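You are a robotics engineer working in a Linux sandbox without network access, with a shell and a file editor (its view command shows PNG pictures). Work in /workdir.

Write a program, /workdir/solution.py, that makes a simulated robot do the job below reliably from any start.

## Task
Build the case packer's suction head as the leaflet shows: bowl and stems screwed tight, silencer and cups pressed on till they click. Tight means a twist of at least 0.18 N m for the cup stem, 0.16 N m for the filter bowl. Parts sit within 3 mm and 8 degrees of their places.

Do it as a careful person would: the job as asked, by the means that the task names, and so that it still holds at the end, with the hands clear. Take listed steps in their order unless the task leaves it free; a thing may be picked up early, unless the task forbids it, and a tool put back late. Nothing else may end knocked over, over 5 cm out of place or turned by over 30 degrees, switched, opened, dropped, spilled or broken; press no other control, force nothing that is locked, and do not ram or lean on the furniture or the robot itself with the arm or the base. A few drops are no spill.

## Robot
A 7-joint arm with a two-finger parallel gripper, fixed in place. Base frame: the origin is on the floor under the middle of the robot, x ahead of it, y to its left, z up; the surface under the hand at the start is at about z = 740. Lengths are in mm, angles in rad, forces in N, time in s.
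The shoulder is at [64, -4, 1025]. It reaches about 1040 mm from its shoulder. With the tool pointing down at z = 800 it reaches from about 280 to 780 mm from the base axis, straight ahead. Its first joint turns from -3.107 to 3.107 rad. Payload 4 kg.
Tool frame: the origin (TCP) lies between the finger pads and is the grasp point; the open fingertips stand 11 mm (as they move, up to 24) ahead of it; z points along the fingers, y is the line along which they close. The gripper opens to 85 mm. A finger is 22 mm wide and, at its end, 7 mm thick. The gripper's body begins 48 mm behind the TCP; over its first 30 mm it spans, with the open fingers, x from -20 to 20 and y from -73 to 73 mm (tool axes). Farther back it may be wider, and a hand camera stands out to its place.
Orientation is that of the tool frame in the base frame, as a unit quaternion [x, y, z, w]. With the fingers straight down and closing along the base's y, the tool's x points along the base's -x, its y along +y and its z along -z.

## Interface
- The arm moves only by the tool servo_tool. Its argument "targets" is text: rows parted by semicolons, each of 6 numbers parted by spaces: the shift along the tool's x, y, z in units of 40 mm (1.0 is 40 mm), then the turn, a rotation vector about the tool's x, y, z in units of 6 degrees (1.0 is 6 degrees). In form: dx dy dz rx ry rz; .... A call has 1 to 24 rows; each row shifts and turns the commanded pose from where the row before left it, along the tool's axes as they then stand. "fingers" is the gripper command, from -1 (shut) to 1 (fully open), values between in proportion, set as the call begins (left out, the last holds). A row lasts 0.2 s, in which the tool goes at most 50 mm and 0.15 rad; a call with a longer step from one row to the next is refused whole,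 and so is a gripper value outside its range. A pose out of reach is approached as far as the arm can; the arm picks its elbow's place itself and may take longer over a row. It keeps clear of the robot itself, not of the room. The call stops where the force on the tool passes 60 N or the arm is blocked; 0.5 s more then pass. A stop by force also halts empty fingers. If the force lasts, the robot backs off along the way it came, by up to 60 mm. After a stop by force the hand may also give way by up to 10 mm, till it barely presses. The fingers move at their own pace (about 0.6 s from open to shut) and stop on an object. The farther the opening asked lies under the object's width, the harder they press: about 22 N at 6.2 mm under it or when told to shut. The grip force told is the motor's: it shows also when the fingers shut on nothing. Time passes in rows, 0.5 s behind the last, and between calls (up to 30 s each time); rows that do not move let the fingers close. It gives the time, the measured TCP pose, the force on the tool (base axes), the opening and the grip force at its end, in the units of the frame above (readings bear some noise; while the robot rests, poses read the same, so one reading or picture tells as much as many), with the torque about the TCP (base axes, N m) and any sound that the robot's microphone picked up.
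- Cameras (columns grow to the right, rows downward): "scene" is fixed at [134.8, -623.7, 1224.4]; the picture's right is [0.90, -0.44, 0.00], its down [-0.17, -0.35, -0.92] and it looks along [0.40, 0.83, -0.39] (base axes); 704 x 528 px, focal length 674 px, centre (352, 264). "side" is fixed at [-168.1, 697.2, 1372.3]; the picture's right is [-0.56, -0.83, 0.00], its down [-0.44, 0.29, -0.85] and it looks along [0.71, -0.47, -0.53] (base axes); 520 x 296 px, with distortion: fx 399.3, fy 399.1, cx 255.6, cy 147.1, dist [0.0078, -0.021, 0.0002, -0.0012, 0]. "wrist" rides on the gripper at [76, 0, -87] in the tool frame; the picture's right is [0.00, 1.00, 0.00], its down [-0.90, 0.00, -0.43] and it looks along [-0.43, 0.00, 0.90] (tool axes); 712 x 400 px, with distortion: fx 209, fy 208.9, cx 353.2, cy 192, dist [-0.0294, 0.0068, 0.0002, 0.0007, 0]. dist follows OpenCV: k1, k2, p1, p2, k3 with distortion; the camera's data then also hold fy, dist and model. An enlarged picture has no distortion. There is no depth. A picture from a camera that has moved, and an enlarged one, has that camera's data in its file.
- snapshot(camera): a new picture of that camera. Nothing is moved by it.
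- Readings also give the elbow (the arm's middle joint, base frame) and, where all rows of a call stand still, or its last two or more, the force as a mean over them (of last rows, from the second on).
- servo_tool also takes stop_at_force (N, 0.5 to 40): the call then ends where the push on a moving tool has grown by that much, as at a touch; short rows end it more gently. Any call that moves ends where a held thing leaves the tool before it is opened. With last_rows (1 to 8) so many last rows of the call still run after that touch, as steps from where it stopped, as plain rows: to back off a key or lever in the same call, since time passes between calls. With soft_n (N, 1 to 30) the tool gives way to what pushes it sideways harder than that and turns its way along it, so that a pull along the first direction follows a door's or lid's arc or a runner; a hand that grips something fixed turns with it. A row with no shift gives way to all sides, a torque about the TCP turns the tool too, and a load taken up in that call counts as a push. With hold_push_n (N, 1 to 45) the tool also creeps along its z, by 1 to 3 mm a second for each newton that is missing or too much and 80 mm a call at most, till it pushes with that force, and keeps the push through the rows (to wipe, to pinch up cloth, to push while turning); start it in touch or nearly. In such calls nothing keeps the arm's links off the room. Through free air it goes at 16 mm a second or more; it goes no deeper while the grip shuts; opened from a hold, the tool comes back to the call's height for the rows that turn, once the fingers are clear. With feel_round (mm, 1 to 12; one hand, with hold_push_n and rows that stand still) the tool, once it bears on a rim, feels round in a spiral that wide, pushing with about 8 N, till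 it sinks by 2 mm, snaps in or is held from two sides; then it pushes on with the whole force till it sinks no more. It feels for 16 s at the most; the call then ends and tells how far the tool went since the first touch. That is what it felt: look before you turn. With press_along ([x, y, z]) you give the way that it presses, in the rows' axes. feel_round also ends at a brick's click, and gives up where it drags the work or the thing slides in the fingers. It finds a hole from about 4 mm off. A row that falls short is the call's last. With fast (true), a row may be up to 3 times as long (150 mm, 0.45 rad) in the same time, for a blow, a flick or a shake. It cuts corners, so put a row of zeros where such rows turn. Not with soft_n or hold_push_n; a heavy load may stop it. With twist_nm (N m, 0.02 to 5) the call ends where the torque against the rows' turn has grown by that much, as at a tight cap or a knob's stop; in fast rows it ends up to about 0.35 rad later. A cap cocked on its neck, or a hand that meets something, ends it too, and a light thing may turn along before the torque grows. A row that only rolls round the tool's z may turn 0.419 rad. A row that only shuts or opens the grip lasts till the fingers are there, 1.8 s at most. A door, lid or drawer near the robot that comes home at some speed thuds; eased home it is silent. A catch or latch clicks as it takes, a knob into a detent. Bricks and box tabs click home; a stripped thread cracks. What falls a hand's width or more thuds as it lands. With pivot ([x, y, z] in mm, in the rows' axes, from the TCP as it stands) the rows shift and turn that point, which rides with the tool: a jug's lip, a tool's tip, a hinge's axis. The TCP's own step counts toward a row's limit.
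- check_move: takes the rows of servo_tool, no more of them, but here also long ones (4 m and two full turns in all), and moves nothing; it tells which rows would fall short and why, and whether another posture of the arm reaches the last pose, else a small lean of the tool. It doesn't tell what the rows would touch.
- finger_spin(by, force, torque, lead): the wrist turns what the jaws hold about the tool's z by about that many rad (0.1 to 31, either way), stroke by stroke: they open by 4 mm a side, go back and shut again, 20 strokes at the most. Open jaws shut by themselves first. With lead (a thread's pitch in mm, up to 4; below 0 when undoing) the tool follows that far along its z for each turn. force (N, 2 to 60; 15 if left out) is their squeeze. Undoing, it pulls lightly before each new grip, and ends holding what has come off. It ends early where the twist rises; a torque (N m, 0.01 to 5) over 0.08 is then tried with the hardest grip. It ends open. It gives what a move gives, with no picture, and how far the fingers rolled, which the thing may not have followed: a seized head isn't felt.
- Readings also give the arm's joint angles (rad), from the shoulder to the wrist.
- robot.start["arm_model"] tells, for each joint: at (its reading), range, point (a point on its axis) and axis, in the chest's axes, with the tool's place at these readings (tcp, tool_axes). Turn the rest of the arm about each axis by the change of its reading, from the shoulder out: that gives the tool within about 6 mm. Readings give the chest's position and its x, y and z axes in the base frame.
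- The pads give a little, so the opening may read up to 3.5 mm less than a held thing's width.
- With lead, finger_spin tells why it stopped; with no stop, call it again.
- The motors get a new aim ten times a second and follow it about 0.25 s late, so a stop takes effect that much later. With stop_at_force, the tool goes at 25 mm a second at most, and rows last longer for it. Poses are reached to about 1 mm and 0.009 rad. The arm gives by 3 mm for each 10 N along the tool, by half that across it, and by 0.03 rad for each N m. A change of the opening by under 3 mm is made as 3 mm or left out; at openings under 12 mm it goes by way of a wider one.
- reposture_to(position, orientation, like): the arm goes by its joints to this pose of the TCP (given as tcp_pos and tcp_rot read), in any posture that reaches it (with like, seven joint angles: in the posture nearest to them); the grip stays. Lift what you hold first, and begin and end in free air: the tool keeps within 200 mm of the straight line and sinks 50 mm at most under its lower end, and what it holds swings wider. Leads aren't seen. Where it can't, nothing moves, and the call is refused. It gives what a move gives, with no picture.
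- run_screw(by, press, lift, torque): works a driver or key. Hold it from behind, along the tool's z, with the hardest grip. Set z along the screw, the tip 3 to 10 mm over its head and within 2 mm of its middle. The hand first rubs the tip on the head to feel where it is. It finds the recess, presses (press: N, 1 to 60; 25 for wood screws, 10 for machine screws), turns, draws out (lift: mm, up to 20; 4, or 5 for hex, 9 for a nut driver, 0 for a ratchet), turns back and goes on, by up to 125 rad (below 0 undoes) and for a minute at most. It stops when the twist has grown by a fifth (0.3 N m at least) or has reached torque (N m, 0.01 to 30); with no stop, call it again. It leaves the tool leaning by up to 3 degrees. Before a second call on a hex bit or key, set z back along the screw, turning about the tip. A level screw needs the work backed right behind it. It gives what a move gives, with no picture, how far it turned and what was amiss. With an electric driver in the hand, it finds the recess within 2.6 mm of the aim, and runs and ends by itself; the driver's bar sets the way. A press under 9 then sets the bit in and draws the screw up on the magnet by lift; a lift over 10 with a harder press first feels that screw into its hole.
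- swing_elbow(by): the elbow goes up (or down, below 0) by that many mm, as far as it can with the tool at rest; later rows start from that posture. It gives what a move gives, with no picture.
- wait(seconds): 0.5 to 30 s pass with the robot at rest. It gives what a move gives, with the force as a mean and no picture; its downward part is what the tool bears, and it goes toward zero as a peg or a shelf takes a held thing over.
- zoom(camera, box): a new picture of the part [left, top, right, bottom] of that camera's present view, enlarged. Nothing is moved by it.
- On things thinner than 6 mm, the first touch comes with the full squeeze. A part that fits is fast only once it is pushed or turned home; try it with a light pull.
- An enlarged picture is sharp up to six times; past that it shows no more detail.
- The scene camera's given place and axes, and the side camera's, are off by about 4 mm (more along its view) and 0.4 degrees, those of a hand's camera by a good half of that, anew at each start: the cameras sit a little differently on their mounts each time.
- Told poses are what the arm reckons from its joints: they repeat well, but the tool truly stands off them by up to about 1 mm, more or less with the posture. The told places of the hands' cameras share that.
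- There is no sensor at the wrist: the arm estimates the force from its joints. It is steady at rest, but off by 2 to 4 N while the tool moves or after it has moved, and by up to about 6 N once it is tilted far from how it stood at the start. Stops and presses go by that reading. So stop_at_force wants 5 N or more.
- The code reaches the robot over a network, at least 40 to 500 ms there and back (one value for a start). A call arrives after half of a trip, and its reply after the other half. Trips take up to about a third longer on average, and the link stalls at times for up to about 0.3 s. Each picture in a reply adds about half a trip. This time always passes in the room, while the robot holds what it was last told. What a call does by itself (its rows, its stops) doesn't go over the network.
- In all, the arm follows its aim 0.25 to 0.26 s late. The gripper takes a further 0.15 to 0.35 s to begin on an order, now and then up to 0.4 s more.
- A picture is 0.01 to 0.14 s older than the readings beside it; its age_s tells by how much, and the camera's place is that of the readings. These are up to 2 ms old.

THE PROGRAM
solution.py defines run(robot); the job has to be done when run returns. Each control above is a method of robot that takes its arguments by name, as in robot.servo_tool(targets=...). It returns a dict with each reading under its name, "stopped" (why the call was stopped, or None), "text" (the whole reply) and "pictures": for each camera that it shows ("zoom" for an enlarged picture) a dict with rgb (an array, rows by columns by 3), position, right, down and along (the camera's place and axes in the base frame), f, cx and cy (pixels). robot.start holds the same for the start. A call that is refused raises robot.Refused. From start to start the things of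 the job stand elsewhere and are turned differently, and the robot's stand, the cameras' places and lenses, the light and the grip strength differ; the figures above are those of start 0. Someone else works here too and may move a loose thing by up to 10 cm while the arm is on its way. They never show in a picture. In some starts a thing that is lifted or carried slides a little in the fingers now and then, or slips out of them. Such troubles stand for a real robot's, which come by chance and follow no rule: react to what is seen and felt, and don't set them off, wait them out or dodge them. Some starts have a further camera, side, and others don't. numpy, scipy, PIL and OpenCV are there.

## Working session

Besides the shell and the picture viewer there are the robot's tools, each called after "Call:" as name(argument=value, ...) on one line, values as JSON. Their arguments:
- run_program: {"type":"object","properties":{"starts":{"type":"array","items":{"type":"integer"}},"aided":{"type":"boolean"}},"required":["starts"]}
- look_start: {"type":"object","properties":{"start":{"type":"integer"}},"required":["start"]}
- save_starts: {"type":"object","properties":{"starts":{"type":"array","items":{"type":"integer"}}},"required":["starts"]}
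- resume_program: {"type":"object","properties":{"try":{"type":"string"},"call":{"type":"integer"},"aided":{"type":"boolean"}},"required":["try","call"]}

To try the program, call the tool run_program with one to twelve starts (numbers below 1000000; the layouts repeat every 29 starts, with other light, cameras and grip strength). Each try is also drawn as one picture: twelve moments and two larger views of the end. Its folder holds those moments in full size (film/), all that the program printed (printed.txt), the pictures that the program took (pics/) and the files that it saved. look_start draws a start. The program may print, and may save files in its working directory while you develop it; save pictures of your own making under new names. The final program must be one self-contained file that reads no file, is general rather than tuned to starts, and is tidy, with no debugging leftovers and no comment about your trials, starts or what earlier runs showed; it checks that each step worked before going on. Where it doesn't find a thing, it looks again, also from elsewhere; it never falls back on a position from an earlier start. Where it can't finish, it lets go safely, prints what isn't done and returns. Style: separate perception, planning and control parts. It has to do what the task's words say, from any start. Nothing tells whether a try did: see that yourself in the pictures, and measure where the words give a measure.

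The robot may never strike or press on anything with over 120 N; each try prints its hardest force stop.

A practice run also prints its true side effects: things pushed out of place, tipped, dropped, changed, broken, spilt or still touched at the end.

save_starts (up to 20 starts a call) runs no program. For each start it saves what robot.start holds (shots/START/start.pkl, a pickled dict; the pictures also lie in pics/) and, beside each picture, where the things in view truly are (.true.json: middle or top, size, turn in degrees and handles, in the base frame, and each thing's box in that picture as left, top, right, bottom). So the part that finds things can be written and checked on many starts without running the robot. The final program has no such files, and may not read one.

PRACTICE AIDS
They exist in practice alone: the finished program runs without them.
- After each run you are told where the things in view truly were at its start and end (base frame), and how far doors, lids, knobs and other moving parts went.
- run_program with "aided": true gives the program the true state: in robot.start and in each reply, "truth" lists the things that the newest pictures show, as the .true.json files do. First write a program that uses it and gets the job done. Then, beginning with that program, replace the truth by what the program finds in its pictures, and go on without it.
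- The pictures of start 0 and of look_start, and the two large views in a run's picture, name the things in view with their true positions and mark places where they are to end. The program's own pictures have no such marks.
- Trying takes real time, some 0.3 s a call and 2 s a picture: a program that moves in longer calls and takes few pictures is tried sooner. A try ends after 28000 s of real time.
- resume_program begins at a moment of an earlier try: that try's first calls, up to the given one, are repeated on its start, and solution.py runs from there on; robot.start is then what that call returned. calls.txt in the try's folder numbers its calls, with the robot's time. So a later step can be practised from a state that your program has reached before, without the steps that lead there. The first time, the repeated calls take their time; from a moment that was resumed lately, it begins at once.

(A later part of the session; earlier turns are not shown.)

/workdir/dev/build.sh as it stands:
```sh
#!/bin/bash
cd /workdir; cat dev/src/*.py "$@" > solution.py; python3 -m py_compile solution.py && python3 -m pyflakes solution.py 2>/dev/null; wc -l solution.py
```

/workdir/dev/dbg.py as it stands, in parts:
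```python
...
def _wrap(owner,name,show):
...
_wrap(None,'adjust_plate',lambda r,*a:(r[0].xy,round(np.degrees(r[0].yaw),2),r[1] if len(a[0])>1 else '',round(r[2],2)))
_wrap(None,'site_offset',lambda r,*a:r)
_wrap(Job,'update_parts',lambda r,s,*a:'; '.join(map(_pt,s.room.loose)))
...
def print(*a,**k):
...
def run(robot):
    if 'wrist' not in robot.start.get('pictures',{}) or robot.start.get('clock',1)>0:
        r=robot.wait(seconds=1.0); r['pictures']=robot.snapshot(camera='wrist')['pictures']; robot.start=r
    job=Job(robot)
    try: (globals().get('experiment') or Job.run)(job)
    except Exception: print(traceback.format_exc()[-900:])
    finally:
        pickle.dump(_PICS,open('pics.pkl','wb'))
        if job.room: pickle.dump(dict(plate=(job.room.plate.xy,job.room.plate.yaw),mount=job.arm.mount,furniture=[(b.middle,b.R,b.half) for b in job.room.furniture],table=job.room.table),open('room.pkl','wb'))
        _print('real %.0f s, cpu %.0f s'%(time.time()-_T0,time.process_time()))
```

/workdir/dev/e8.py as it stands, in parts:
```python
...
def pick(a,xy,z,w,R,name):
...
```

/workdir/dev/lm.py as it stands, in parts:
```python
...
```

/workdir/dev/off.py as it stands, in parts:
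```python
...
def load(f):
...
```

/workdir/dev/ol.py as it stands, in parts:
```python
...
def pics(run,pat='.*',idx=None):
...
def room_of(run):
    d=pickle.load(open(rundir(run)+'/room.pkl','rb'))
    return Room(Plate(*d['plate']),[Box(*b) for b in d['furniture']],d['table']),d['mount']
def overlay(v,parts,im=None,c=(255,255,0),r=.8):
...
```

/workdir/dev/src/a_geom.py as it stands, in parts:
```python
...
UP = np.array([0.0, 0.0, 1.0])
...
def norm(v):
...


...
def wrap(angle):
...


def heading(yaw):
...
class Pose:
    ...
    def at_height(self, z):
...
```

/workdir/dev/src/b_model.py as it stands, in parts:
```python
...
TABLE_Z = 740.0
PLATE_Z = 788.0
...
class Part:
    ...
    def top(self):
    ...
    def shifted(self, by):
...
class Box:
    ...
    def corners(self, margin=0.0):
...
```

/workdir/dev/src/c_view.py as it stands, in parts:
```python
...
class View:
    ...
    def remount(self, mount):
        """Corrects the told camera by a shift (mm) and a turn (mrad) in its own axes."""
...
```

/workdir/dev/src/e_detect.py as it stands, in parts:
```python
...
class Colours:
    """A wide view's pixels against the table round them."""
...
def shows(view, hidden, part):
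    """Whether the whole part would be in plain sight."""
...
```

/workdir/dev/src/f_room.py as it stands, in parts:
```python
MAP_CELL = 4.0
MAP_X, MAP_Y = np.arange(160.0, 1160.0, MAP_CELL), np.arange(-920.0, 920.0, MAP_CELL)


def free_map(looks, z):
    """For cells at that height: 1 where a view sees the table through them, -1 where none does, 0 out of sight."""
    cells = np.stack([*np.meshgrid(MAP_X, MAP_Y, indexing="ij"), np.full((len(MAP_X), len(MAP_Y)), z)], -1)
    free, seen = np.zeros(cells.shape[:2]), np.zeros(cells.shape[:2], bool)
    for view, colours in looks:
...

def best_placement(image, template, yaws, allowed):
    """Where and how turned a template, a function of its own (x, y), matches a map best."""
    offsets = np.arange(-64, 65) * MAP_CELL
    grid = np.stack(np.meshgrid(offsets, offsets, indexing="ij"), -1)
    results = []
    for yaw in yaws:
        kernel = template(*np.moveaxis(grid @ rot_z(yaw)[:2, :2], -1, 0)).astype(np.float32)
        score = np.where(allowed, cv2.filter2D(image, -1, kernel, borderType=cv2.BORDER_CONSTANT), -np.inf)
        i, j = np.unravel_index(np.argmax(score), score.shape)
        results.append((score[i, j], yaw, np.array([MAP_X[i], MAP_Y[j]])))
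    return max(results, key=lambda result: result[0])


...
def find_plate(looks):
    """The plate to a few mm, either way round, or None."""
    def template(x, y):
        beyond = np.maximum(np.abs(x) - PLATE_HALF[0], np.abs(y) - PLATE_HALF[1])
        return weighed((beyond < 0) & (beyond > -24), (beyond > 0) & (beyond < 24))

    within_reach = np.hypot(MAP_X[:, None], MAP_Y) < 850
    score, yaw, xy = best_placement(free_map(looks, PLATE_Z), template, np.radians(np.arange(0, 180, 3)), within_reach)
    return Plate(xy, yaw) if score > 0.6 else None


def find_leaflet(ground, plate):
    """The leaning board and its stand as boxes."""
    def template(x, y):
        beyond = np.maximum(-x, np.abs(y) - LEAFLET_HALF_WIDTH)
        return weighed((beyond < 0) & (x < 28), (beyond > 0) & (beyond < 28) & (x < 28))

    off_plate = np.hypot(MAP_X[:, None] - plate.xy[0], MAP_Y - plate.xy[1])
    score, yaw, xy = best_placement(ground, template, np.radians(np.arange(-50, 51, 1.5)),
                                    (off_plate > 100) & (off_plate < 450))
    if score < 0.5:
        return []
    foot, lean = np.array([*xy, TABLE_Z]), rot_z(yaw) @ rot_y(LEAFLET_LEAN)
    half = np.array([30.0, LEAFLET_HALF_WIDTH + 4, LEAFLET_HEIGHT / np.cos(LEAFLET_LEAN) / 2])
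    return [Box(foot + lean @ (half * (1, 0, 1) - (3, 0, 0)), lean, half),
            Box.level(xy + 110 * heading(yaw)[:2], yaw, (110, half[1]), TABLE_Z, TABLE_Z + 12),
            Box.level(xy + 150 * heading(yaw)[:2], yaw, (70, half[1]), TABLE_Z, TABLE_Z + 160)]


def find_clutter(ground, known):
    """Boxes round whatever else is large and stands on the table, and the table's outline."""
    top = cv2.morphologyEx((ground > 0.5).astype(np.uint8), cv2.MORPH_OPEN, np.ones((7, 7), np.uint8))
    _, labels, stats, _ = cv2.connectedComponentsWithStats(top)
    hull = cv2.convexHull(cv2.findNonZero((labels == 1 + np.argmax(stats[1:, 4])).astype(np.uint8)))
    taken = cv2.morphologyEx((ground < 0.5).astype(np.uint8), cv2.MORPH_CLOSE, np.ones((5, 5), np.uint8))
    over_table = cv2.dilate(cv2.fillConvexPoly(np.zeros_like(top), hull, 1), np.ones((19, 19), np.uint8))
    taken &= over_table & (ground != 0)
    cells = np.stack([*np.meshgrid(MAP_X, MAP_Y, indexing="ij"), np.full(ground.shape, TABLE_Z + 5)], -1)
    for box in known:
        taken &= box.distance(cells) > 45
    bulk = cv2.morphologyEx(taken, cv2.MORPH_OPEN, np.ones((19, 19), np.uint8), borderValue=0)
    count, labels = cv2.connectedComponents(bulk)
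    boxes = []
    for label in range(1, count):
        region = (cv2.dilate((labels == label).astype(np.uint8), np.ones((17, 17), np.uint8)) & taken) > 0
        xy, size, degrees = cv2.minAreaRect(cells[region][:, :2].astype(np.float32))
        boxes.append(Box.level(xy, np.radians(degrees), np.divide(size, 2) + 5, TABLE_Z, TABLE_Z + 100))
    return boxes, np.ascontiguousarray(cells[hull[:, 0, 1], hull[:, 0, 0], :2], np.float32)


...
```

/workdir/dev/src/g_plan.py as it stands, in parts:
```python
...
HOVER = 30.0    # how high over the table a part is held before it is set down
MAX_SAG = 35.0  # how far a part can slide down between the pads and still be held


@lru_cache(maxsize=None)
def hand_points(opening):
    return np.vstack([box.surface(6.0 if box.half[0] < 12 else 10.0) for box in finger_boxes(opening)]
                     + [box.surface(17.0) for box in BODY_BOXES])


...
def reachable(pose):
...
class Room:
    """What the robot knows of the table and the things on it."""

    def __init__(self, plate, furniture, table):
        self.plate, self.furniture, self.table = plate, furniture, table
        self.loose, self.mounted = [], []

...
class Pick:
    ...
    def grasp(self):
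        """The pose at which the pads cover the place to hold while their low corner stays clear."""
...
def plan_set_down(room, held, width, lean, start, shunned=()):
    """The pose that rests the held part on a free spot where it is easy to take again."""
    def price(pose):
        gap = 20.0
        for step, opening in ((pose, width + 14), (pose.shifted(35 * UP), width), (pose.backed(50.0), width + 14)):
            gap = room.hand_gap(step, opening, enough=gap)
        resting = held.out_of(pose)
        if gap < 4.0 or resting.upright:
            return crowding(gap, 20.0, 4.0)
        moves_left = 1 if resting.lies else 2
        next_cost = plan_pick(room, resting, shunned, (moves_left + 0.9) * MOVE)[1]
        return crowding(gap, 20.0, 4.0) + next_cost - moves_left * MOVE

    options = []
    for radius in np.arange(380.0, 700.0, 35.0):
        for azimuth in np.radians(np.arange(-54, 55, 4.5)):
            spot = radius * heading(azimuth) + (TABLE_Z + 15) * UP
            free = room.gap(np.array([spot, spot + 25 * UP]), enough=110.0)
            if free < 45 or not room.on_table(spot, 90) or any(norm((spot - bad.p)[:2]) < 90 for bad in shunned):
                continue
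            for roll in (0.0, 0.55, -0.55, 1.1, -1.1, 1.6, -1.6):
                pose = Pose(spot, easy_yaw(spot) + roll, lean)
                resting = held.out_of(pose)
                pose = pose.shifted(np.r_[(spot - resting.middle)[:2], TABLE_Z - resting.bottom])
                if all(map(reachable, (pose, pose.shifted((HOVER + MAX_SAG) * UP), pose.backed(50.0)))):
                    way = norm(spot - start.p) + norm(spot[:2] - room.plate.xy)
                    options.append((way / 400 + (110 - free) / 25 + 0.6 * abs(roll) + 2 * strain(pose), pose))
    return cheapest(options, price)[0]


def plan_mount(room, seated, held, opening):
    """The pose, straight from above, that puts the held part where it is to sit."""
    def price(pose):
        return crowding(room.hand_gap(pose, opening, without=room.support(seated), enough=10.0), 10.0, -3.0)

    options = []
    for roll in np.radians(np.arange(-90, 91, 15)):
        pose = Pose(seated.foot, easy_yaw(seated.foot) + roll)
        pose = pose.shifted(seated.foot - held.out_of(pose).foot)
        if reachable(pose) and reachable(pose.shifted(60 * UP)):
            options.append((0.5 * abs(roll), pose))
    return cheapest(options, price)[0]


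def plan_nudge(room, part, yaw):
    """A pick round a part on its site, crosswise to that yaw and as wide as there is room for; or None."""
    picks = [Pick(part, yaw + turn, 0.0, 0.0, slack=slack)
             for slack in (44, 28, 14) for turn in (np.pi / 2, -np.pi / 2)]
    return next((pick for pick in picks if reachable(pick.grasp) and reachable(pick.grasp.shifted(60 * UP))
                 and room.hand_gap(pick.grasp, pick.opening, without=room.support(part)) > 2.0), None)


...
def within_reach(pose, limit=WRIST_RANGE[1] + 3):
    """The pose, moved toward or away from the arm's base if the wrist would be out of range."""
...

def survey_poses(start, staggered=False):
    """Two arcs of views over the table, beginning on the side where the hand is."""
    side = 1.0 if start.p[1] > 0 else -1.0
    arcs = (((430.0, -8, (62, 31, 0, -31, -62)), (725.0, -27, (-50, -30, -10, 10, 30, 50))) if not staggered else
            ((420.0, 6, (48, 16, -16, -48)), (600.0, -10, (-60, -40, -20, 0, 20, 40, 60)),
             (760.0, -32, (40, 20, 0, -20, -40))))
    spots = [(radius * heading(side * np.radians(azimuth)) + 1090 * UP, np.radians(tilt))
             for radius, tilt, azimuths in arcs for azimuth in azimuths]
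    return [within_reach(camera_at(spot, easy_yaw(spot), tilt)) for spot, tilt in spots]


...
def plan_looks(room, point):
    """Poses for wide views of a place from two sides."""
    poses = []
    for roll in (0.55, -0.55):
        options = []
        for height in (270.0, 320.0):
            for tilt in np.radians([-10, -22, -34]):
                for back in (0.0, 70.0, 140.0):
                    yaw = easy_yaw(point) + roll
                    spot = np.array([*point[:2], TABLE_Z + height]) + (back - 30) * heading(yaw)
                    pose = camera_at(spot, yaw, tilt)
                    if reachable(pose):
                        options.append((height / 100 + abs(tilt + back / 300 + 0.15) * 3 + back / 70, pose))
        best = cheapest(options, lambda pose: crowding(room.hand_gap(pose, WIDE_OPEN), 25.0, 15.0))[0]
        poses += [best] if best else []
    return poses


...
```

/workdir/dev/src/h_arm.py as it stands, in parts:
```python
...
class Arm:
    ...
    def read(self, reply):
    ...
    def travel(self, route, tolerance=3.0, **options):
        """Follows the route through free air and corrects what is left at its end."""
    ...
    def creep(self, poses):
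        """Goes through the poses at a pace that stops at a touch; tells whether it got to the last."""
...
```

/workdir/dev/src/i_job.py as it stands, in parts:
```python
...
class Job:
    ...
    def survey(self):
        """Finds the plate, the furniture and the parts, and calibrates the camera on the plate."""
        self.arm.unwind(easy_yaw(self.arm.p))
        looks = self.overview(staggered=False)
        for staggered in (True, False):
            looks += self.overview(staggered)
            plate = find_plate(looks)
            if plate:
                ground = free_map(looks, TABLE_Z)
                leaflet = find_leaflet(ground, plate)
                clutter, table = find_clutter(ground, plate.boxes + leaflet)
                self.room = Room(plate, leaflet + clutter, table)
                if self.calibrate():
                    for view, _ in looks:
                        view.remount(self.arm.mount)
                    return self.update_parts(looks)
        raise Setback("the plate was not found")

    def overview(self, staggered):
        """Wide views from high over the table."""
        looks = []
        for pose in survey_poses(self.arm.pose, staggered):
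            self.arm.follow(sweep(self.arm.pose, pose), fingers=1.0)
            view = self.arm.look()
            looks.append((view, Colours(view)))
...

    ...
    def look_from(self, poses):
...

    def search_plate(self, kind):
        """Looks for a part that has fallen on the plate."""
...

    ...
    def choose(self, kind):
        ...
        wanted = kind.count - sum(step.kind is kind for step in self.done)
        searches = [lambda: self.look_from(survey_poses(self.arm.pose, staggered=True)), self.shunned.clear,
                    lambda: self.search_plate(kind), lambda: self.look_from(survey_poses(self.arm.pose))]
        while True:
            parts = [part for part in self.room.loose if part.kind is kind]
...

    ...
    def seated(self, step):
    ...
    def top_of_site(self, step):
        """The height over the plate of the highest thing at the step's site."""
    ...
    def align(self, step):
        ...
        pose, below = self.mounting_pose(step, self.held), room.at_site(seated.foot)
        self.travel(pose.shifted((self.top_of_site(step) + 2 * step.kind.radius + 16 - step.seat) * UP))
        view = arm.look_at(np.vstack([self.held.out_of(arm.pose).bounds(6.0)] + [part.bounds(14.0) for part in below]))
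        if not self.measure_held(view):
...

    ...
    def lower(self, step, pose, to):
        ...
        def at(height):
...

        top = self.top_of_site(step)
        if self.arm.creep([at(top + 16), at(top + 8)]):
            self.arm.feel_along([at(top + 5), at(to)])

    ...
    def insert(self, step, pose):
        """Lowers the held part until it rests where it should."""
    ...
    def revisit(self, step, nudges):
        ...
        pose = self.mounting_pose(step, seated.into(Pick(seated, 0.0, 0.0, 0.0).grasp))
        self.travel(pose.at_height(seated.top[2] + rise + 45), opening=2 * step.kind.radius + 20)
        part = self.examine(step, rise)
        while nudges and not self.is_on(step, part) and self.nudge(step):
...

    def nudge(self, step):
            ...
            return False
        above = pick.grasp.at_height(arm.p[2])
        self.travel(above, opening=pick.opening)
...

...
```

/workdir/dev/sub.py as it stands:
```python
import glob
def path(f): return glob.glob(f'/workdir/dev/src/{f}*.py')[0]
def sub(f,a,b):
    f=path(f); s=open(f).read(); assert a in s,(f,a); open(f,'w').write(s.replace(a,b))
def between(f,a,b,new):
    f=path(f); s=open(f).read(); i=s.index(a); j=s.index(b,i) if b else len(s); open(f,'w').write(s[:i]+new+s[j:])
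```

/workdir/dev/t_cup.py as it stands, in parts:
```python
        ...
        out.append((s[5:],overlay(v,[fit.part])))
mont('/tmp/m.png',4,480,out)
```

```bash
cd /workdir; ls runs | tail -15; ls runs/032_start26 | head; cat dev/mc.py; python3 - <<'E'
import pickle,json,glob,numpy as np
for s in range(29):
    st=pickle.load(open(f'shots/{s}/start.pkl','rb'))
    T={}
    for f in glob.glob(f'shots/{s}/pics/*.true.json')+glob.glob(f'shots/{s}/*.true.json'):
        d=json.load(open(f))
        items=d if isinstance(d,list) else d.get('things',d)
        for t in (items if isinstance(items,list) else items.values()):
            if isinstance(t,dict) and 'centre' in t: T[t.get('name',str(len(T)))+str(np.round(t['centre']))]=t
    P=np.array([t['centre'] for t in T.values()])
    az=np.degrees(np.arctan2(P[:,1],P[:,0]-60)); r=np.hypot(P[:,0]-60,P[:,1])
    p=st['tcp_pos']
    print(s,'hand',np.round(p),'az %.0f'%np.degrees(np.arctan2(p[1],p[0]-60)),'n',len(P),'az %.0f..%.0f'%(az.min(),az.max()),'r %.0f..%.0f'%(r.min(),r.max()), np.round(st['chest position']))
E
```

```text
031_start74
031_start76
031_start77
032_start20
032_start21
032_start22
032_start23
032_start24
032_start25
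032_start26
032_start27
032_start28
032_start75
032_start87
032_start88
calls.txt
film
film.png
pics
printed.txt
solution.py
# Monte-Carlo: is there a pick for parts next to the plate?
exec(open('/workdir/dev/ol.py').read())
from multiprocessing import Pool
def leaflet(xy,yaw):
    foot, lean = np.array([*xy, TABLE_Z]), rot_z(yaw) @ rot_y(LEAFLET_LEAN)
    half = np.array([30.0, LEAFLET_HALF_WIDTH + 4, LEAFLET_HEIGHT / np.cos(LEAFLET_LEAN) / 2])
    return [Box(foot + lean @ (half * (1, 0, 1) - (3, 0, 0)), lean, half),
            Box.level(xy + 110 * heading(yaw)[:2], yaw, (110, half[1]), TABLE_Z, TABLE_Z + 12),
            Box.level(xy + 150 * heading(yaw)[:2], yaw, (70, half[1]), TABLE_Z, TABLE_Z + 160)]
RMIN={ELEMENT:13,BOWL:25,SILENCER:22,RING:13,STEM:29,STRAINER:8,CUP:21}
def case(seed):
    g=np.random.default_rng(seed); kind=KIT[seed%7]
    plate=Plate(np.array([g.choice([595.,645.]),g.uniform(-200,200)]),np.radians(90+g.uniform(-1,1)))
    room=Room(plate,leaflet(plate.xy+(g.uniform(165,195),g.uniform(-50,50)),g.uniform(-.15,.15)),np.array([[250,-750],[1100,-750],[1100,750],[250,750]],np.float32))
    last=max(i for i,s in enumerate(STEPS) if s.kind is kind)
    steps=STEPS[:last+1]; steps.pop(last-g.integers(kind.count))
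    room.mounted=[Part.standing(s.kind,plate.point(s.site,s.seat)) for s in steps]
    while True:
        l=g.uniform([-190,-120],[190,120]); p=plate.point(l)
        d=min(plate.slab.distance(np.r_[p[:2],780.]),plate.boxes[1].distance(np.r_[p[:2],745.]))
        if RMIN[kind]-.5<d<RMIN[kind]+12: break
    part=Part.lying(kind,p,g.uniform(-np.pi,np.pi),TABLE_Z) if kind in(STEM,SILENCER) else Part.standing(kind,np.r_[p[:2],TABLE_Z])
    room.loose=[part]
    return room,part,l,d
def one(seed):
    room,part,l,d=case(seed); t=time.time()
    pick,c=plan_pick(room,part)
    gap=room.hand_gap(pick.grasp,pick.opening,None,[part]) if pick else -1
    return seed,part.kind.name,c,gap,room.plate.xy.round(),l.round(),round(d,1),round(np.degrees(part.yaw)),time.time()-t
if __name__=='__main__':
    n=int(sys.argv[1])
    R=Pool(int(sys.argv[2])).map(one,range(n),1)
    for k in KIT:
        r=[x for x in R if x[1]==k.name]
        print(k.name,'none %d/%d'%(sum(np.isinf(x[2]) for x in r),len(r)),'gap<1.5: %d'%sum(0<x[3]<1.5 for x in r),'t max %.1f'%max(x[-1] for x in r))
        for x in [x for x in r if np.isinf(x[2])][:8]: print('    ',x[0],*x[4:8])
0 hand [ 320.  291. 1049.] az 48 n 16 az -20..56 r 334..810 [   0.   -0. 1025.]
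1 hand [ 385. -287. 1043.] az -41 n 16 az -33..39 r 400..805 [   0.    0. 1025.]
2 hand [ 440.  132. 1041.] az 19 n 16 az -53..35 r 434..837 [  -0.    0. 1025.]
3 hand [ 458. -175. 1086.] az -24 n 16 az -49..20 r 341..735 [   0.   -0. 1025.]
4 hand [ 485.  251. 1050.] az 31 n 16 az -50..44 r 311..779 [  -0.   -0. 1025.]
5 hand [ 435.  150. 1098.] az 22 n 16 az -53..28 r 365..932 [  -0.   -0. 1025.]
6 hand [ 457.   53. 1065.] az 8 n 16 az -48..47 r 486..785 [  -0.   -0. 1025.]
7 hand [ 441.  131. 1101.] az 19 n 16 az -52..34 r 470..806 [   0.   -0. 1025.]
8 hand [ 437.  142. 1094.] az 21 n 16 az -42..40 r 389..838 [  -0.   -0. 1025.]
9 hand [ 445.  239. 1093.] az 32 n 16 az -52..21 r 310..911 [  -0.   -0. 1025.]
10 hand [ 467.    8. 1104.] az 1 n 16 az -43..51 r 402..811 [   0.    0. 1025.]
11 hand [ 448.  106. 1113.] az 15 n 16 az -50..43 r 355..775 [  -0.   -0. 1025.]
12 hand [ 411.   85. 1103.] az 14 n 16 az -47..35 r 365..774 [  -0.    0. 1025.]
13 hand [ 448.  106. 1113.] az 15 n 16 az -37..35 r 370..822 [   0.    0. 1025.]
14 hand [ 307.  342. 1009.] az 54 n 16 az -40..42 r 348..775 [   0.    0. 1025.]
15 hand [ 459.   25. 1061.] az 4 n 16 az -51..34 r 401..779 [  -0.    0. 1025.]
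16 hand [ 468.  275. 1006.] az 34 n 16 az -53..30 r 384..747 [   0.   -0. 1025.]
17 hand [ 450. -114. 1036.] az -16 n 16 az -25..65 r 323..746 [  -0.   -0. 1025.]
18 hand [ 432. -157. 1078.] az -23 n 16 az -61..29 r 357..896 [   0.   -0. 1025.]
19 hand [ 355. -294. 1106.] az -45 n 16 az -48..45 r 414..744 [  -0.    0. 1025.]
20 hand [ 508. -174. 1043.] az -21 n 16 az -37..28 r 421..805 [   0.    0. 1025.]
21 hand [ 439.   18. 1065.] az 3 n 16 az -59..22 r 392..794 [   0.    0. 1025.]
22 hand [ 317.  334. 1063.] az 52 n 16 az -44..47 r 370..826 [   0.   -0. 1025.]
23 hand [ 450. -221. 1051.] az -30 n 16 az -34..57 r 293..873 [   0.    0. 1025.]
24 hand [ 421. -137. 1069.] az -21 n 16 az -37..36 r 291..835 [   0.   -0. 1025.]
25 hand [ 247. -350. 1013.] az -62 n 16 az -58..32 r 392..899 [   0.   -0. 1025.]
26 hand [ 530. -121. 1023.] az -14 n 16 az -85..-7 r 405..861 [   0.    0. 1025.]
27 hand [ 445.  -18. 1073.] az -3 n 16 az -42..27 r 321..795 [   0.    0. 1025.]
28 hand [ 503.  193. 1018.] az 24 n 16 az -45..29 r 408..983 [   0.   -0. 1025.]
```

View /workdir/runs/032_start26/film.png

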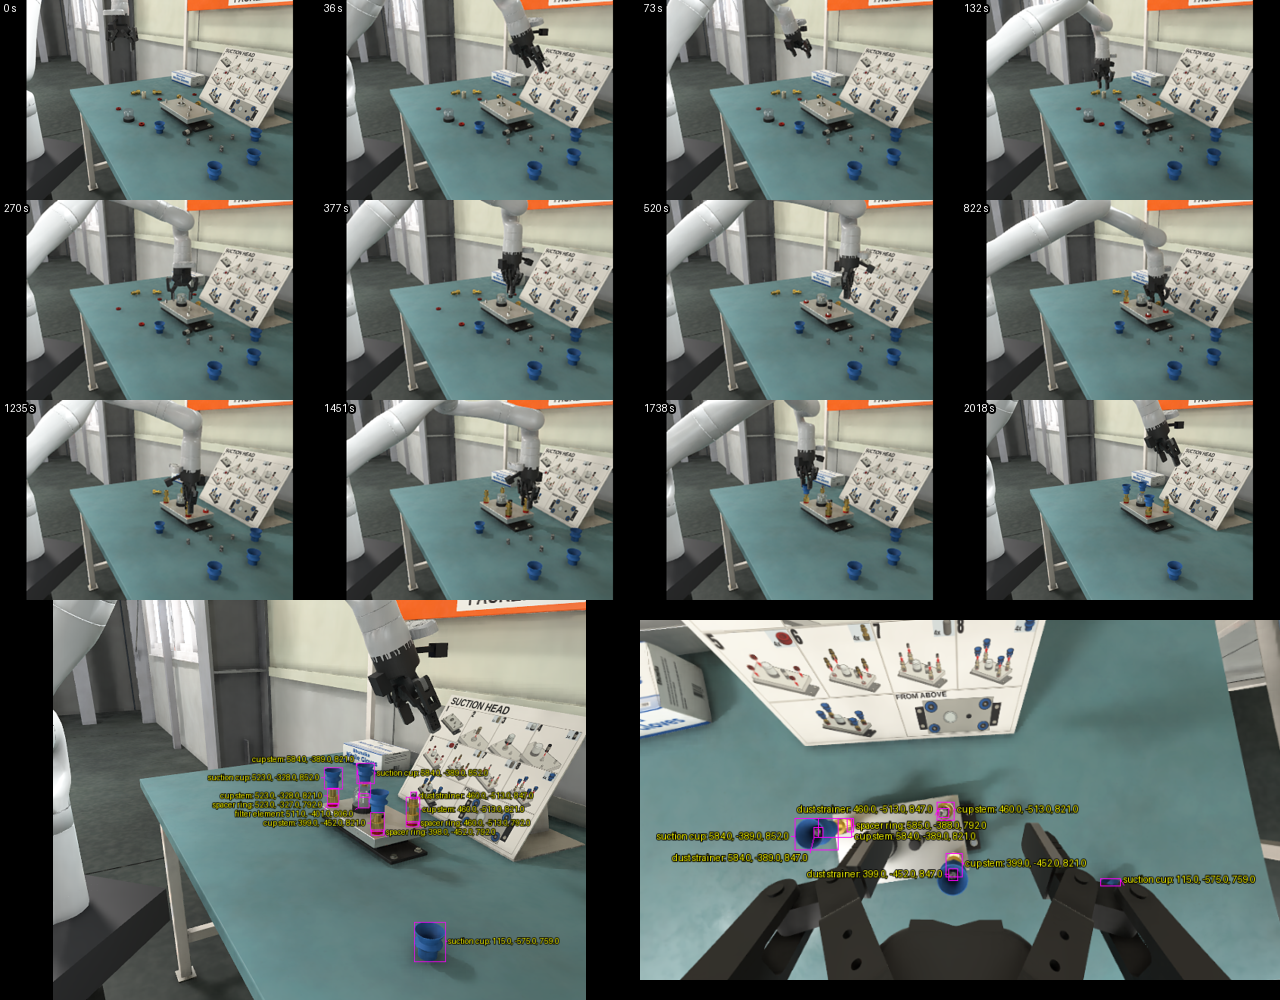

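```bash
cd /workdir; cat runs/032_start26/printed.txt; cat runs/032_start28/printed.txt; ls shots/26 shots/26/pics; head -c 1500 shots/26/pics/*scene*.true.json; python3 - <<'E'
import pickle
st=pickle.load(open('/workdir/shots/26/start.pkl','rb'))
print(st['text'])
for k,v in st['pictures'].items(): print(k,{a:b for a,b in v.items() if a!='rgb'})
E
```

```text
Setback: the part slipped in the fingers.
Setback: the part slipped in the fingers.
Setback: the part slipped in the fingers.
Setback: the part slipped in the fingers.
Stopped: no suction cup was found within reach.
Not mounted: suction cup.
Stopped: the suction cup's place is out of reach.
Not mounted: suction cup.
shots/26:
pics
start.pkl

shots/26/pics:
000_scene.json
000_scene.png
000_scene.true.json
000_side.json
000_side.png
000_side.true.json
000_wrist.json
000_wrist.png
000_wrist.true.json
{"time_s": 0.0, "things": [{"name": "spacer ring", "centre": [494.0, -99.0, 744.0], "size": [24.0, 23.0, 8.0], "yaw": -52.0, "tilt": 0, "foot_top_z": [740.0, 748.0], "box": [236, 283, 250, 292]}, {"name": "dust strainer", "centre": [347.0, -622.0, 749.0], "size": [12.0, 12.0, 19.0], "yaw": -10.0, "tilt": 0, "foot_top_z": [740.0, 759.0], "box": [539, 354, 550, 370]}, {"name": "spacer ring", "centre": [815.0, -413.0, 744.0], "size": [24.0, 23.0, 8.0], "yaw": -166.0, "tilt": 0, "foot_top_z": [740.0, 748.0], "box": [438, 246, 450, 253]}, {"name": "dust strainer", "centre": [270.0, -476.0, 749.0], "size": [12.0, 12.0, 19.0], "yaw": -137.0, "tilt": 0, "foot_top_z": [740.0, 759.0], "box": [422, 365, 432, 382]}, {"name": "spacer ring", "centre": [681.0, -247.0, 744.0], "size": [24.0, 23.0, 8.0], "yaw": 92.0, "tilt": 0, "foot_top_z": [740.0, 748.0], "box": [346, 258, 358, 266]}, {"name": "dust strainer", "centre": [255.0, -588.0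, 749.0], "size": [12.0, 12.0, 19.0], "yaw": 41.0, "tilt": 0, "foot_top_z": [740.0, 759.0], "box": [510, 384, 521, 402]}, {"name": "spacer ring", "centre": [364.0, -268.0, 744.0], "size": [24.0, 23.0, 8.0], "yaw": -117.0, "tilt": 0, "foot_top_z": [740.0, 748.0], "box": [296, 323, 312, 334]}, {"name": "dust strainer", "centre": [318.0, -548.0, 749.0], "size": [12.0, 12.0, 19.0], "yaw": -57.0, "tilt": 0, "foot_top_z": [740.0, 759.0], "box": [482, 356, 492, 372]}, {"name": "filter element", "centre": [685.0, -156.0, 758.0], "size": [24.0, 23.0, 36.0], "yaw": 38.0,clock: 0.0
tcp_pos: [529.6, -120.7, 1023.3]
tcp_rot: [0.0, 1.0, -0.003, 0.0]
contact_force: [0.0, 0.0, 0.0]
wrist_torque: [0.0, 0.0, 0.0]
grip_width: 85.2
grasp_force: 0.1
joint angles: [0.169, 0.487, 0.686, 1.384, -0.302, 1.375, -2.627]
elbow: [259.0, 27.0, 1395.2]
chest position: [0.1, 0.0, 1024.9]
chest axes: [[1.0, 0.0002, 0.0], [-0.0002, 1.0, 0.0], [0.0, 0.0, 1.0]]
scene {'position': array([-425.5, -589.8, 1148.4]), 'right': array([ 0.2924, -0.9563,  0.    ]), 'down': array([-0.3192, -0.0976, -0.9427]), 'along': array([ 0.9015,  0.2756, -0.3337]), 'f': 604.7, 'cx': 352.0, 'cy': 264.0, 'age_s': 0.104}
wrist {'position': array([ 455.1, -120.3, 1109.1]), 'right': array([ 0.0011,  1.    , -0.0044]), 'down': array([9.031e-01, 9.000e-04, 4.293e-01]), 'along': array([ 0.4293, -0.0044, -0.9031]), 'f': 209.0, 'cx': 353.2, 'cy': 192.0, 'fy': 208.9, 'dist': array([-0.0294,  0.0068,  0.0002,  0.0007,  0.    ]), 'model': 'radial', 'age_s': 0.091}
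side {'position': array([-593.4, -304.7, 1680.4]), 'right': array([-0.0571, -0.9984,  0.    ]), 'down': array([-0.6376,  0.0365, -0.7695]), 'along': array([ 0.7682, -0.0439, -0.6386]), 'f': 402.5, 'cx': 255.6, 'cy': 147.1, 'fy': 402.4, 'dist': array([ 0.0078, -0.021 ,  0.0002, -0.0012,  0.    ]), 'model': 'radial', 'age_s': 0.106}
```

```bash
cd /workdir; cp -r dev/src dev/src_bak7_check 2>/dev/null; diff -r dev/src dev/src_bak7 && echo same; rm -rf dev/src_bak7_check
python3 - <<'E'
import sys; sys.path.insert(0,'dev')
from sub import sub
# ---- the map covers all round
sub('f','''MAP_X, MAP_Y = np.arange(160.0, 1160.0, MAP_CELL), np.arange(-920.0, 920.0, MAP_CELL)


def free_map(looks, z):
    """For cells at that height: 1 where a view sees the table through them, -1 where none does, 0 out of sight."""
    cells = np.stack([*np.meshgrid(MAP_X, MAP_Y, indexing="ij"), np.full((len(MAP_X), len(MAP_Y)), z)], -1)
''','''MAP_XY = np.stack(np.meshgrid(*[np.arange(-1160.0, 1160.0, MAP_CELL)] * 2, indexing="ij"), -1)


def map_cells(z):
    return np.dstack([MAP_XY, np.full(MAP_XY.shape[:2], z)])


def free_map(looks, z):
    """For cells at that height: 1 where a view sees the table through them, -1 where none does, 0 out of sight."""
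    cells = map_cells(z)
''')
sub('f','''        i, j = np.unravel_index(np.argmax(score), score.shape)
        results.append((score[i, j], yaw, np.array([MAP_X[i], MAP_Y[j]])))
''','''        cell = np.unravel_index(np.argmax(score), score.shape)
        results.append((score[cell], yaw, MAP_XY[cell].copy()))
''')
sub('f','''def best_placement(''','''def table_direction(looks):
    """The mean azimuth of the table round the arm's base, as far as the views show it."""
    near = (free_map(looks, TABLE_Z) > 0.5) & (np.abs(norm(MAP_XY) - 500.0) < 120.0)
    x, y = MAP_XY[near].sum(0)
    return np.arctan2(y, x)


def best_placement(''')
sub('f','''    within_reach = np.hypot(MAP_X[:, None], MAP_Y) < 850
    score, yaw, xy = best_placement(free_map(looks, PLATE_Z), template, np.radians(np.arange(0, 180, 3)), within_reach)
''','''    score, yaw, xy = best_placement(free_map(looks, PLATE_Z), template, np.radians(np.arange(0, 180, 3)),
                                    norm(MAP_XY) < 850)
''')
sub('f','def find_leaflet(ground, plate):','def find_leaflet(ground, plate, facing):')
sub('f','''    off_plate = np.hypot(MAP_X[:, None] - plate.xy[0], MAP_Y - plate.xy[1])
    score, yaw, xy = best_placement(ground, template, np.radians(np.arange(-50, 51, 1.5)),
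''','''    off_plate = norm(MAP_XY - plate.xy)
    score, yaw, xy = best_placement(ground, template, facing + np.radians(np.arange(-50, 51, 1.5)),
''')
sub('f','''    cells = np.stack([*np.meshgrid(MAP_X, MAP_Y, indexing="ij"), np.full(ground.shape, TABLE_Z + 5)], -1)
''','''    cells = map_cells(TABLE_Z + 5)
''')
E
cat > /tmp/t_face.py <<'E'
exec(open('/workdir/dev/ol.py').read())
from multiprocessing import Pool
def one(run):
    vs=pics(run,'overview')
    for v in vs: v.remount(np.zeros(6))
    looks=[(v,Colours(v)) for v in vs]
    t=time.time()
    f5=np.degrees(table_direction(looks[:5])); f2=np.degrees(table_direction([looks[1],looks[3]])); fa=np.degrees(table_direction(looks))
    plate=find_plate(looks); ground=free_map(looks,TABLE_Z); lf=find_leaflet(ground,plate,0.0); cl,table=find_clutter(ground,plate.boxes+lf)
    room,_=room_of(run)
    im=np.dstack([((ground+1)*120).astype('u1')]*3).copy()
    cv2.polylines(im,[((table+1160)/4).astype(np.int32)[:,::-1]],True,(255,0,0),2)
    cv2.polylines(im,[((room.table+1160)/4).astype(np.int32)[:,::-1]],True,(0,255,0),1)
    for b in lf+cl: cv2.polylines(im,[cv2.convexHull(((b.corners()[:,:2]+1160)/4).astype(np.int32)[:,::-1].copy())],True,(0,0,255),1)
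    return '%s f5 %.0f f2 %.0f all %.0f plate %s / %s furn %d/%d table x %s y %s | old x %s y %s  %.1fs'%(run,f5,f2,fa,plate.xy,room.plate.xy.round(),len(lf+cl),len(room.furniture),[table[:,0].min(),table[:,0].max()],[table[:,1].min(),table[:,1].max()],[room.table[:,0].min(),room.table[:,0].max()],[room.table[:,1].min(),room.table[:,1].max()],time.time()-t),im[::-1,::-1][:400]
if __name__=='__main__':
    runs=sorted(d.split('/')[-2] for d in glob.glob('/workdir/runs/03[01]*/pics.pkl'))
    R=Pool(4).map(one,runs,1)
    for s,_ in R: print(s.replace('np.float32',''))
    ims=[im for _,im in R]
    ims+= [np.zeros_like(ims[0])]*(-len(ims)%4)
    cv2.imwrite('/tmp/m.png',cv2.resize(np.vstack([np.hstack(ims[i:i+4]) for i in range(0,len(ims),4)])[...,::-1],None,fx=.6,fy=.6,interpolation=cv2.INTER_AREA))
E
nproc; free -g; python3 /tmp/t_face.py
```

```text
same
2
               total        used        free      shared  buff/cache   available
Mem:               3           0           3           0           0           3
Swap:              0           0           0
030_start46 f5 1 f2 1 all 1 plate [592. 196.] / [595. 199.] furn 7/7 table x [(208.0), (1104.0)] y [(-504.0), (896.0)] | old x [(208.0), (1104.0)] y [(-504.0), (896.0)]  25.2s
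030_start58 f5 1 f2 1 all 0 plate [596. 200.] / [595. 200.] furn 4/4 table x [(208.0), (1084.0)] y [(-508.0), (896.0)] | old x [(208.0), (1084.0)] y [(-508.0), (896.0)]  25.5s
030_start59 f5 -0 f2 0 all -0 plate [644. -48.] / [645. -50.] furn 4/4 table x [(256.0), (1156.0)] y [(-760.0), (656.0)] | old x [(256.0), (1156.0)] y [(-760.0), (656.0)]  25.7s
030_start60 f5 -0 f2 -0 all 0 plate [ 644. -100.] / [ 645. -100.] furn 4/4 table x [(256.0), (1092.0)] y [(-804.0), (600.0)] | old x [(256.0), (1092.0)] y [(-804.0), (600.0)]  25.7s
030_start61 f5 -3 f2 -1 all -3 plate [ 592. -200.] / [ 595. -200.] furn 4/4 table x [(188.0), (1044.0)] y [(-900.0), (504.0)] | old x [(188.0), (1044.0)] y [(-900.0), (504.0)]  27.8s
030_start62 f5 -0 f2 -0 all -0 plate [592.   0.] / [595.  -0.] furn 4/4 table x [(204.0), (1044.0)] y [(-700.0), (700.0)] | old x [(204.0), (1044.0)] y [(-700.0), (700.0)]  25.6s
030_start63 f5 -2 f2 -2 all -2 plate [ 588. -200.] / [ 595. -201.] furn 5/5 table x [(208.0), (1084.0)] y [(-900.0), (500.0)] | old x [(208.0), (1084.0)] y [(-900.0), (500.0)]  24.8s
030_start64 f5 0 f2 -0 all 0 plate [600.   0.] / [595.  -0.] furn 4/4 table x [(204.0), (1080.0)] y [(-704.0), (712.0)] | old x [(204.0), (1080.0)] y [(-704.0), (712.0)]  26.0s
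030_start65 f5 0 f2 0 all 0 plate [ 644. -152.] / [ 645. -151.] furn 4/4 table x [(256.0), (1100.0)] y [(-856.0), (556.0)] | old x [(256.0), (1100.0)] y [(-856.0), (556.0)]  26.7s
030_start66 f5 0 f2 0 all 0 plate [644.   0.] / [644.  -1.] furn 4/4 table x [(252.0), (1092.0)] y [(-700.0), (700.0)] | old x [(252.0), (1092.0)] y [(-700.0), (700.0)]  26.0s
030_start67 f5 0 f2 0 all 0 plate [ 596. -152.] / [ 595. -150.] furn 4/4 table x [(208.0), (1084.0)] y [(-852.0), (552.0)] | old x [(208.0), (1084.0)] y [(-852.0), (552.0)]  25.3s
030_start68 f5 -1 f2 -1 all -1 plate [592. 100.] / [595. 100.] furn 4/4 table x [(204.0), (1040.0)] y [(-600.0), (800.0)] | old x [(204.0), (1040.0)] y [(-600.0), (800.0)]  23.9s
031_start45 f5 -0 f2 1 all -0 plate [ 596. -152.] / [ 595. -150.] furn 4/4 table x [(200.0), (1096.0)] y [(-864.0), (560.0)] | old x [(200.0), (1096.0)] y [(-864.0), (560.0)]  26.7s
031_start60 f5 -0 f2 -0 all -0 plate [ 644. -100.] / [ 645. -100.] furn 4/4 table x [(256.0), (1092.0)] y [(-804.0), (600.0)] | old x [(256.0), (1092.0)] y [(-804.0), (600.0)]  24.9s
031_start61 f5 -3 f2 -1 all -3 plate [ 592. -200.] / [ 595. -201.] furn 4/4 table x [(196.0), (1040.0)] y [(-900.0), (504.0)] | old x [(196.0), (1040.0)] y [(-900.0), (504.0)]  25.9s
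031_start62 f5 -0 f2 -0 all -0 plate [592.   0.] / [595.  -0.] furn 4/4 table x [(204.0), (1052.0)] y [(-700.0), (700.0)] | old x [(204.0), (1052.0)] y [(-700.0), (700.0)]  26.8s
031_start69 f5 -0 f2 -1 all -0 plate [596.   0.] / [595.  -1.] furn 4/4 table x [(208.0), (1092.0)] y [(-704.0), (700.0)] | old x [(208.0), (1092.0)] y [(-704.0), (700.0)]  27.7s
031_start70 f5 1 f2 0 all 1 plate [596. -52.] / [596. -49.] furn 4/4 table x [(208.0), (1060.0)] y [(-752.0), (660.0)] | old x [(208.0), (1060.0)] y [(-752.0), (660.0)]  27.0s
031_start71 f5 1 f2 1 all 1 plate [644.   4.] / [645.   2.] furn 5/5 table x [(252.0), (1120.0)] y [(-696.0), (700.0)] | old x [(252.0), (1120.0)] y [(-696.0), (700.0)]  29.0s
031_start72 f5 -0 f2 -1 all -0 plate [592.   0.] / [594.  -0.] furn 4/4 table x [(204.0), (1044.0)] y [(-704.0), (700.0)] | old x [(204.0), (1044.0)] y [(-704.0), (700.0)]  28.0s
031_start73 f5 0 f2 0 all 0 plate [ 596. -152.] / [ 595. -150.] furn 4/4 table x [(208.0), (1052.0)] y [(-856.0), (560.0)] | old x [(208.0), (1052.0)] y [(-856.0), (560.0)]  31.6s
031_start74 f5 0 f2 1 all 0 plate [ 596. -152.] / [ 595. -150.] furn 4/4 table x [(208.0), (1048.0)] y [(-856.0), (552.0)] | old x [(208.0), (1048.0)] y [(-856.0), (552.0)]  28.9s
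031_start76 f5 -1 f2 -1 all -1 plate [ 596. -200.] / [ 595. -201.] furn 4/4 table x [(204.0), (1052.0)] y [(-900.0), (504.0)] | old x [(204.0), (1052.0)] y [(-900.0), (504.0)]  27.9s
031_start77 f5 -0 f2 0 all -0 plate [644. -52.] / [645. -52.] furn 4/4 table x [(252.0), (1100.0)] y [(-756.0), (648.0)] | old x [(252.0), (1100.0)] y [(-756.0), (648.0)]  27.8s
```

```bash
cd /workdir; python3 - <<'E'
import sys; sys.path.insert(0,'dev')
from sub import sub
sub('g','''    def __init__(self, plate, furniture, table):
        self.plate, self.furniture, self.table = plate, furniture, table
''','''    def __init__(self, plate, furniture, table, facing):
        self.plate, self.furniture = plate, furniture
        self.table, self.facing = table, facing     # its outline, and its azimuth from the arm's base
''')
sub('g','for azimuth in np.radians(np.arange(-54, 55, 4.5)):','for azimuth in room.facing + np.radians(np.arange(-54, 55, 4.5)):')
sub('g','''        if reachable(pose) and reachable(pose.shifted(60 * UP)):
            options.append((0.5 * abs(roll), pose))
''','''        if reachable(pose):
            options.append((0.5 * abs(roll), pose))
''')
sub('g','''    return next((pick for pick in picks if reachable(pick.grasp) and reachable(pick.grasp.shifted(60 * UP))
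''','''    return next((pick for pick in picks if reachable(pick.grasp)
''')
sub('g','''def survey_poses(start, staggered=False):
    """Two arcs of views over the table, beginning on the side where the hand is."""
    side = 1.0 if start.p[1] > 0 else -1.0
    arcs = (((430.0, -8, (62, 31, 0, -31, -62)), (725.0, -27, (-50, -30, -10, 10, 30, 50))) if not staggered else
            ((420.0, 6, (48, 16, -16, -48)), (600.0, -10, (-60, -40, -20, 0, 20, 40, 60)),
             (760.0, -32, (40, 20, 0, -20, -40))))
    spots = [(radius * heading(side * np.radians(azimuth)) + 1090 * UP, np.radians(tilt))
''','''def survey_poses(arcs, facing, start):
    """Poses for views along the arcs, which are centred on `facing`, beginning on the side where the hand is."""
    side = 1.0 if start.p @ heading(facing + np.pi / 2) > 0 else -1.0
    spots = [(radius * heading(facing + side * np.radians(azimuth)) + 1090 * UP, np.radians(tilt))
''')
sub('g','''MAX_SAG = 35.0  # how far a part can slide down between the pads and still be held
''','''MAX_SAG = 35.0  # how far a part can slide down between the pads and still be held

# Arcs of views round the arm's base: the camera's radius, the tool's tilt and the azimuths, in degrees.
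SHORT_ARC = ((430.0, -8, (31, -31)),)
PLAIN_ARCS = ((430.0, -8, (62, 31, 0, -31, -62)), (725.0, -27, (-50, -30, -10, 10, 30, 50)))
STAGGERED_ARCS = ((420.0, 6, (48, 16, -16, -48)), (600.0, -10, (-60, -40, -20, 0, 20, 40, 60)),
                  (760.0, -32, (40, 20, 0, -20, -40)))
''')
sub('i','''        looks = self.overview(staggered=False)
        for staggered in (True, False):
            looks += self.overview(staggered)
''','''        facing = self.face_table()
        looks = self.overview(PLAIN_ARCS, facing)
        for arcs in (STAGGERED_ARCS, PLAIN_ARCS):
            looks += self.overview(arcs, facing)
''')
sub('i','find_leaflet(ground, plate)','find_leaflet(ground, plate, facing)')
sub('i','Room(plate, leaflet + clutter, table)','Room(plate, leaflet + clutter, table, facing)')
sub('i','''    def overview(self, staggered):
        """Wide views from high over the table."""
        looks = []
        for pose in survey_poses(self.arm.pose, staggered):
''','''    def face_table(self):
        """The azimuth of the table's middle, found by turning from where the hand is toward where more of it shows."""
        facing, looks = np.arctan2(self.arm.p[1], self.arm.p[0]), []
        for _ in range(4):
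            looks += self.overview(SHORT_ARC, facing)
            before, facing = facing, table_direction(looks)
            if abs(wrap(facing - before)) < 0.15:
                break
        return facing

    def overview(self, arcs, facing):
        """Wide views from high over the table."""
        looks = []
        for pose in survey_poses(arcs, facing, self.arm.pose):
''')
sub('i','''    def search_plate(self, kind):''','''    def search_table(self, arcs, turn=0.0):
        self.look_from(survey_poses(arcs, self.room.facing + turn, self.arm.pose))

    def search_plate(self, kind):''')
sub('i','''        searches = [lambda: self.look_from(survey_poses(self.arm.pose, staggered=True)), self.shunned.clear,
                    lambda: self.search_plate(kind), lambda: self.look_from(survey_poses(self.arm.pose))]
''','''        searches = [lambda: self.search_table(STAGGERED_ARCS), self.shunned.clear, lambda: self.search_plate(kind),
                    lambda: self.search_table(PLAIN_ARCS, 0.25), lambda: self.search_table(PLAIN_ARCS, -0.25)]
''')
sub('i','''        self.travel(pose.shifted((self.top_of_site(step) + 2 * step.kind.radius + 16 - step.seat) * UP))
''','''        self.travel(within_reach(pose.shifted((self.top_of_site(step) + 2 * step.kind.radius + 16 - step.seat) * UP)))
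''')
sub('i','if self.arm.creep([at(top + 16), at(top + 8)]):','if self.arm.creep([within_reach(at(top + 16)), at(top + 8)]):')
sub('i','''        self.travel(pose.at_height(seated.top[2] + rise + 45), opening=2 * step.kind.radius + 20)
''','''        self.travel(within_reach(pose.at_height(seated.top[2] + rise + 45)), opening=2 * step.kind.radius + 20)
''')
sub('i','above = pick.grasp.at_height(arm.p[2])','above = within_reach(pick.grasp.at_height(arm.p[2]))')
E
sed -i "s/d\['table'\]),d\['mount'\]/d['table'],d.get('facing',0.0)),d['mount']/" dev/ol.py
sed -i "s/table=job.room.table)/table=job.room.table,facing=job.room.facing)/" dev/dbg.py
sed -i "s/\[250,750\]\],np.float32))/[250,750]],np.float32),0.0)/" dev/mc.py
python3 - <<'E'
s=open('/workdir/dev/dbg.py').read()
s=s.replace("_wrap(None,'site_offset'","_wrap(None,'table_direction',lambda r,*a:round(np.degrees(r)))\n_wrap(None,'site_offset'",1)
open('/workdir/dev/dbg.py','w').write(s)
E
dev/build.sh dev/dbg.py; awk 'length>120' dev/src/*.py; grep -n "MAP_X\b\|MAP_Y\b" dev/src/*.py
```

```text
2361 solution.py
```

```bash
cd /workdir; cat > /tmp/t_face2.py <<'E'
exec(open('/workdir/dev/ol.py').read())
from multiprocessing import Pool
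def one(run):
    vs=pics(run,'overview',idx=range(5))
    looks=[(v,Colours(v)) for v in vs]
    d=lambda l:round(np.degrees(table_direction(l)))
    az=[round(np.degrees(np.arctan2(v.origin[1],v.origin[0]))) for v in vs]
    return run,az,[d([l]) for l in looks],d(looks[:2]),d(looks[:3]),d(looks[3:]),d(looks[2:])
if __name__=='__main__':
    runs=sorted(d.split('/')[-2] for d in glob.glob('/workdir/runs/03[01]*/pics.pkl'))
    for r in Pool(2).map(one,runs,1): print(*r)
E
python3 /tmp/t_face2.py
```

```text
030_start46 [62, 31, 0, -31, -62] [31, 14, 0, -14, -30] 15 1 -15 0
030_start58 [62, 31, 0, -31, -62] [32, 13, 0, -14, -30] 14 1 -16 0
030_start59 [62, 31, 0, -31, -62] [29, 10, 0, -11, -28] 12 0 -12 0
030_start60 [62, 31, 0, -31, -62] [28, 10, 0, -10, -29] 12 0 -12 -1
030_start61 [-62, -31, 0, 31, 62] [-32, -14, 0, 15, 30] -16 -3 16 0
030_start62 [-62, -31, 0, 31, 62] [-35, -16, -1, 16, 34] -17 -1 17 0
030_start63 [62, 31, 0, -31, -62] [30, 13, -1, -14, -32] 15 -1 -16 -3
030_start64 [-62, -31, 0, 31, 62] [-32, -16, 0, 16, 34] -17 -1 17 1
030_start65 [-62, -31, 0, 31, 62] [-28, -10, 0, 10, 28] -12 0 12 1
030_start66 [-62, -31, 0, 31, 62] [-28, -10, 1, 11, 28] -11 0 13 1
030_start67 [62, 31, 0, -31, -62] [31, 16, 1, -13, -33] 17 1 -15 0
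030_start68 [62, 31, 0, -31, -62] [34, 14, -1, -17, -33] 15 -1 -18 -2
031_start45 [-62, -31, 0, 31, 62] [-32, -14, 2, 16, 31] -16 0 17 2
031_start60 [62, 31, 0, -31, -62] [28, 10, 0, -10, -29] 12 0 -12 -1
031_start61 [-62, -31, 0, 31, 62] [-32, -14, 0, 15, 30] -16 -3 16 0
031_start62 [-62, -31, 0, 31, 62] [-34, -17, -1, 16, 34] -17 -1 17 0
031_start69 [62, 31, 0, -31, -62] [34, 15, -1, -17, -33] 16 0 -18 -1
031_start70 [-62, -31, 0, 31, 62] [-33, -15, 0, 17, 33] -16 0 18 1
031_start71 [62, 31, 0, -31, -62] [28, 13, 1, -9, -28] 14 2 -11 0
031_start72 [62, 31, 0, -31, -62] [33, 16, -1, -17, -34] 17 0 -18 -1
031_start73 [-62, -31, 0, 31, 62] [-32, -15, 1, 15, 31] -16 0 17 1
031_start74 [-62, -31, 0, 31, 62] [-33, -14, 2, 16, 32] -16 0 17 2
031_start76 [-62, -31, 0, 31, 62] [-31, -13, -1, 14, 30] -15 -1 15 0
031_start77 [62, 31, 0, -31, -62] [28, 11, 0, -10, -28] 12 0 -12 0
```

```bash
cd /workdir; python3 - <<'E'
import sys; sys.path.insert(0,'dev')
from sub import sub
sub('g','SHORT_ARC = ((430.0, -8, (31, -31)),)','ONE_VIEW = ((430.0, -8, (0,)),)')
sub('i','''        facing, looks = np.arctan2(self.arm.p[1], self.arm.p[0]), []
        for _ in range(4):
            looks += self.overview(SHORT_ARC, facing)
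            before, facing = facing, table_direction(looks)
            if abs(wrap(facing - before)) < 0.15:
''','''        facing, looks = np.arctan2(self.arm.p[1], self.arm.p[0]), []
        for _ in range(6):
            looks += self.overview(ONE_VIEW, facing)
            before, facing = facing, table_direction(looks)
            if abs(wrap(facing - before)) < 0.06:
''')
E
dev/build.sh dev/dbg.py; awk 'length>120' dev/src/*.py; cp -r dev/src dev/src_bak8
```

```text
2361 solution.py
```

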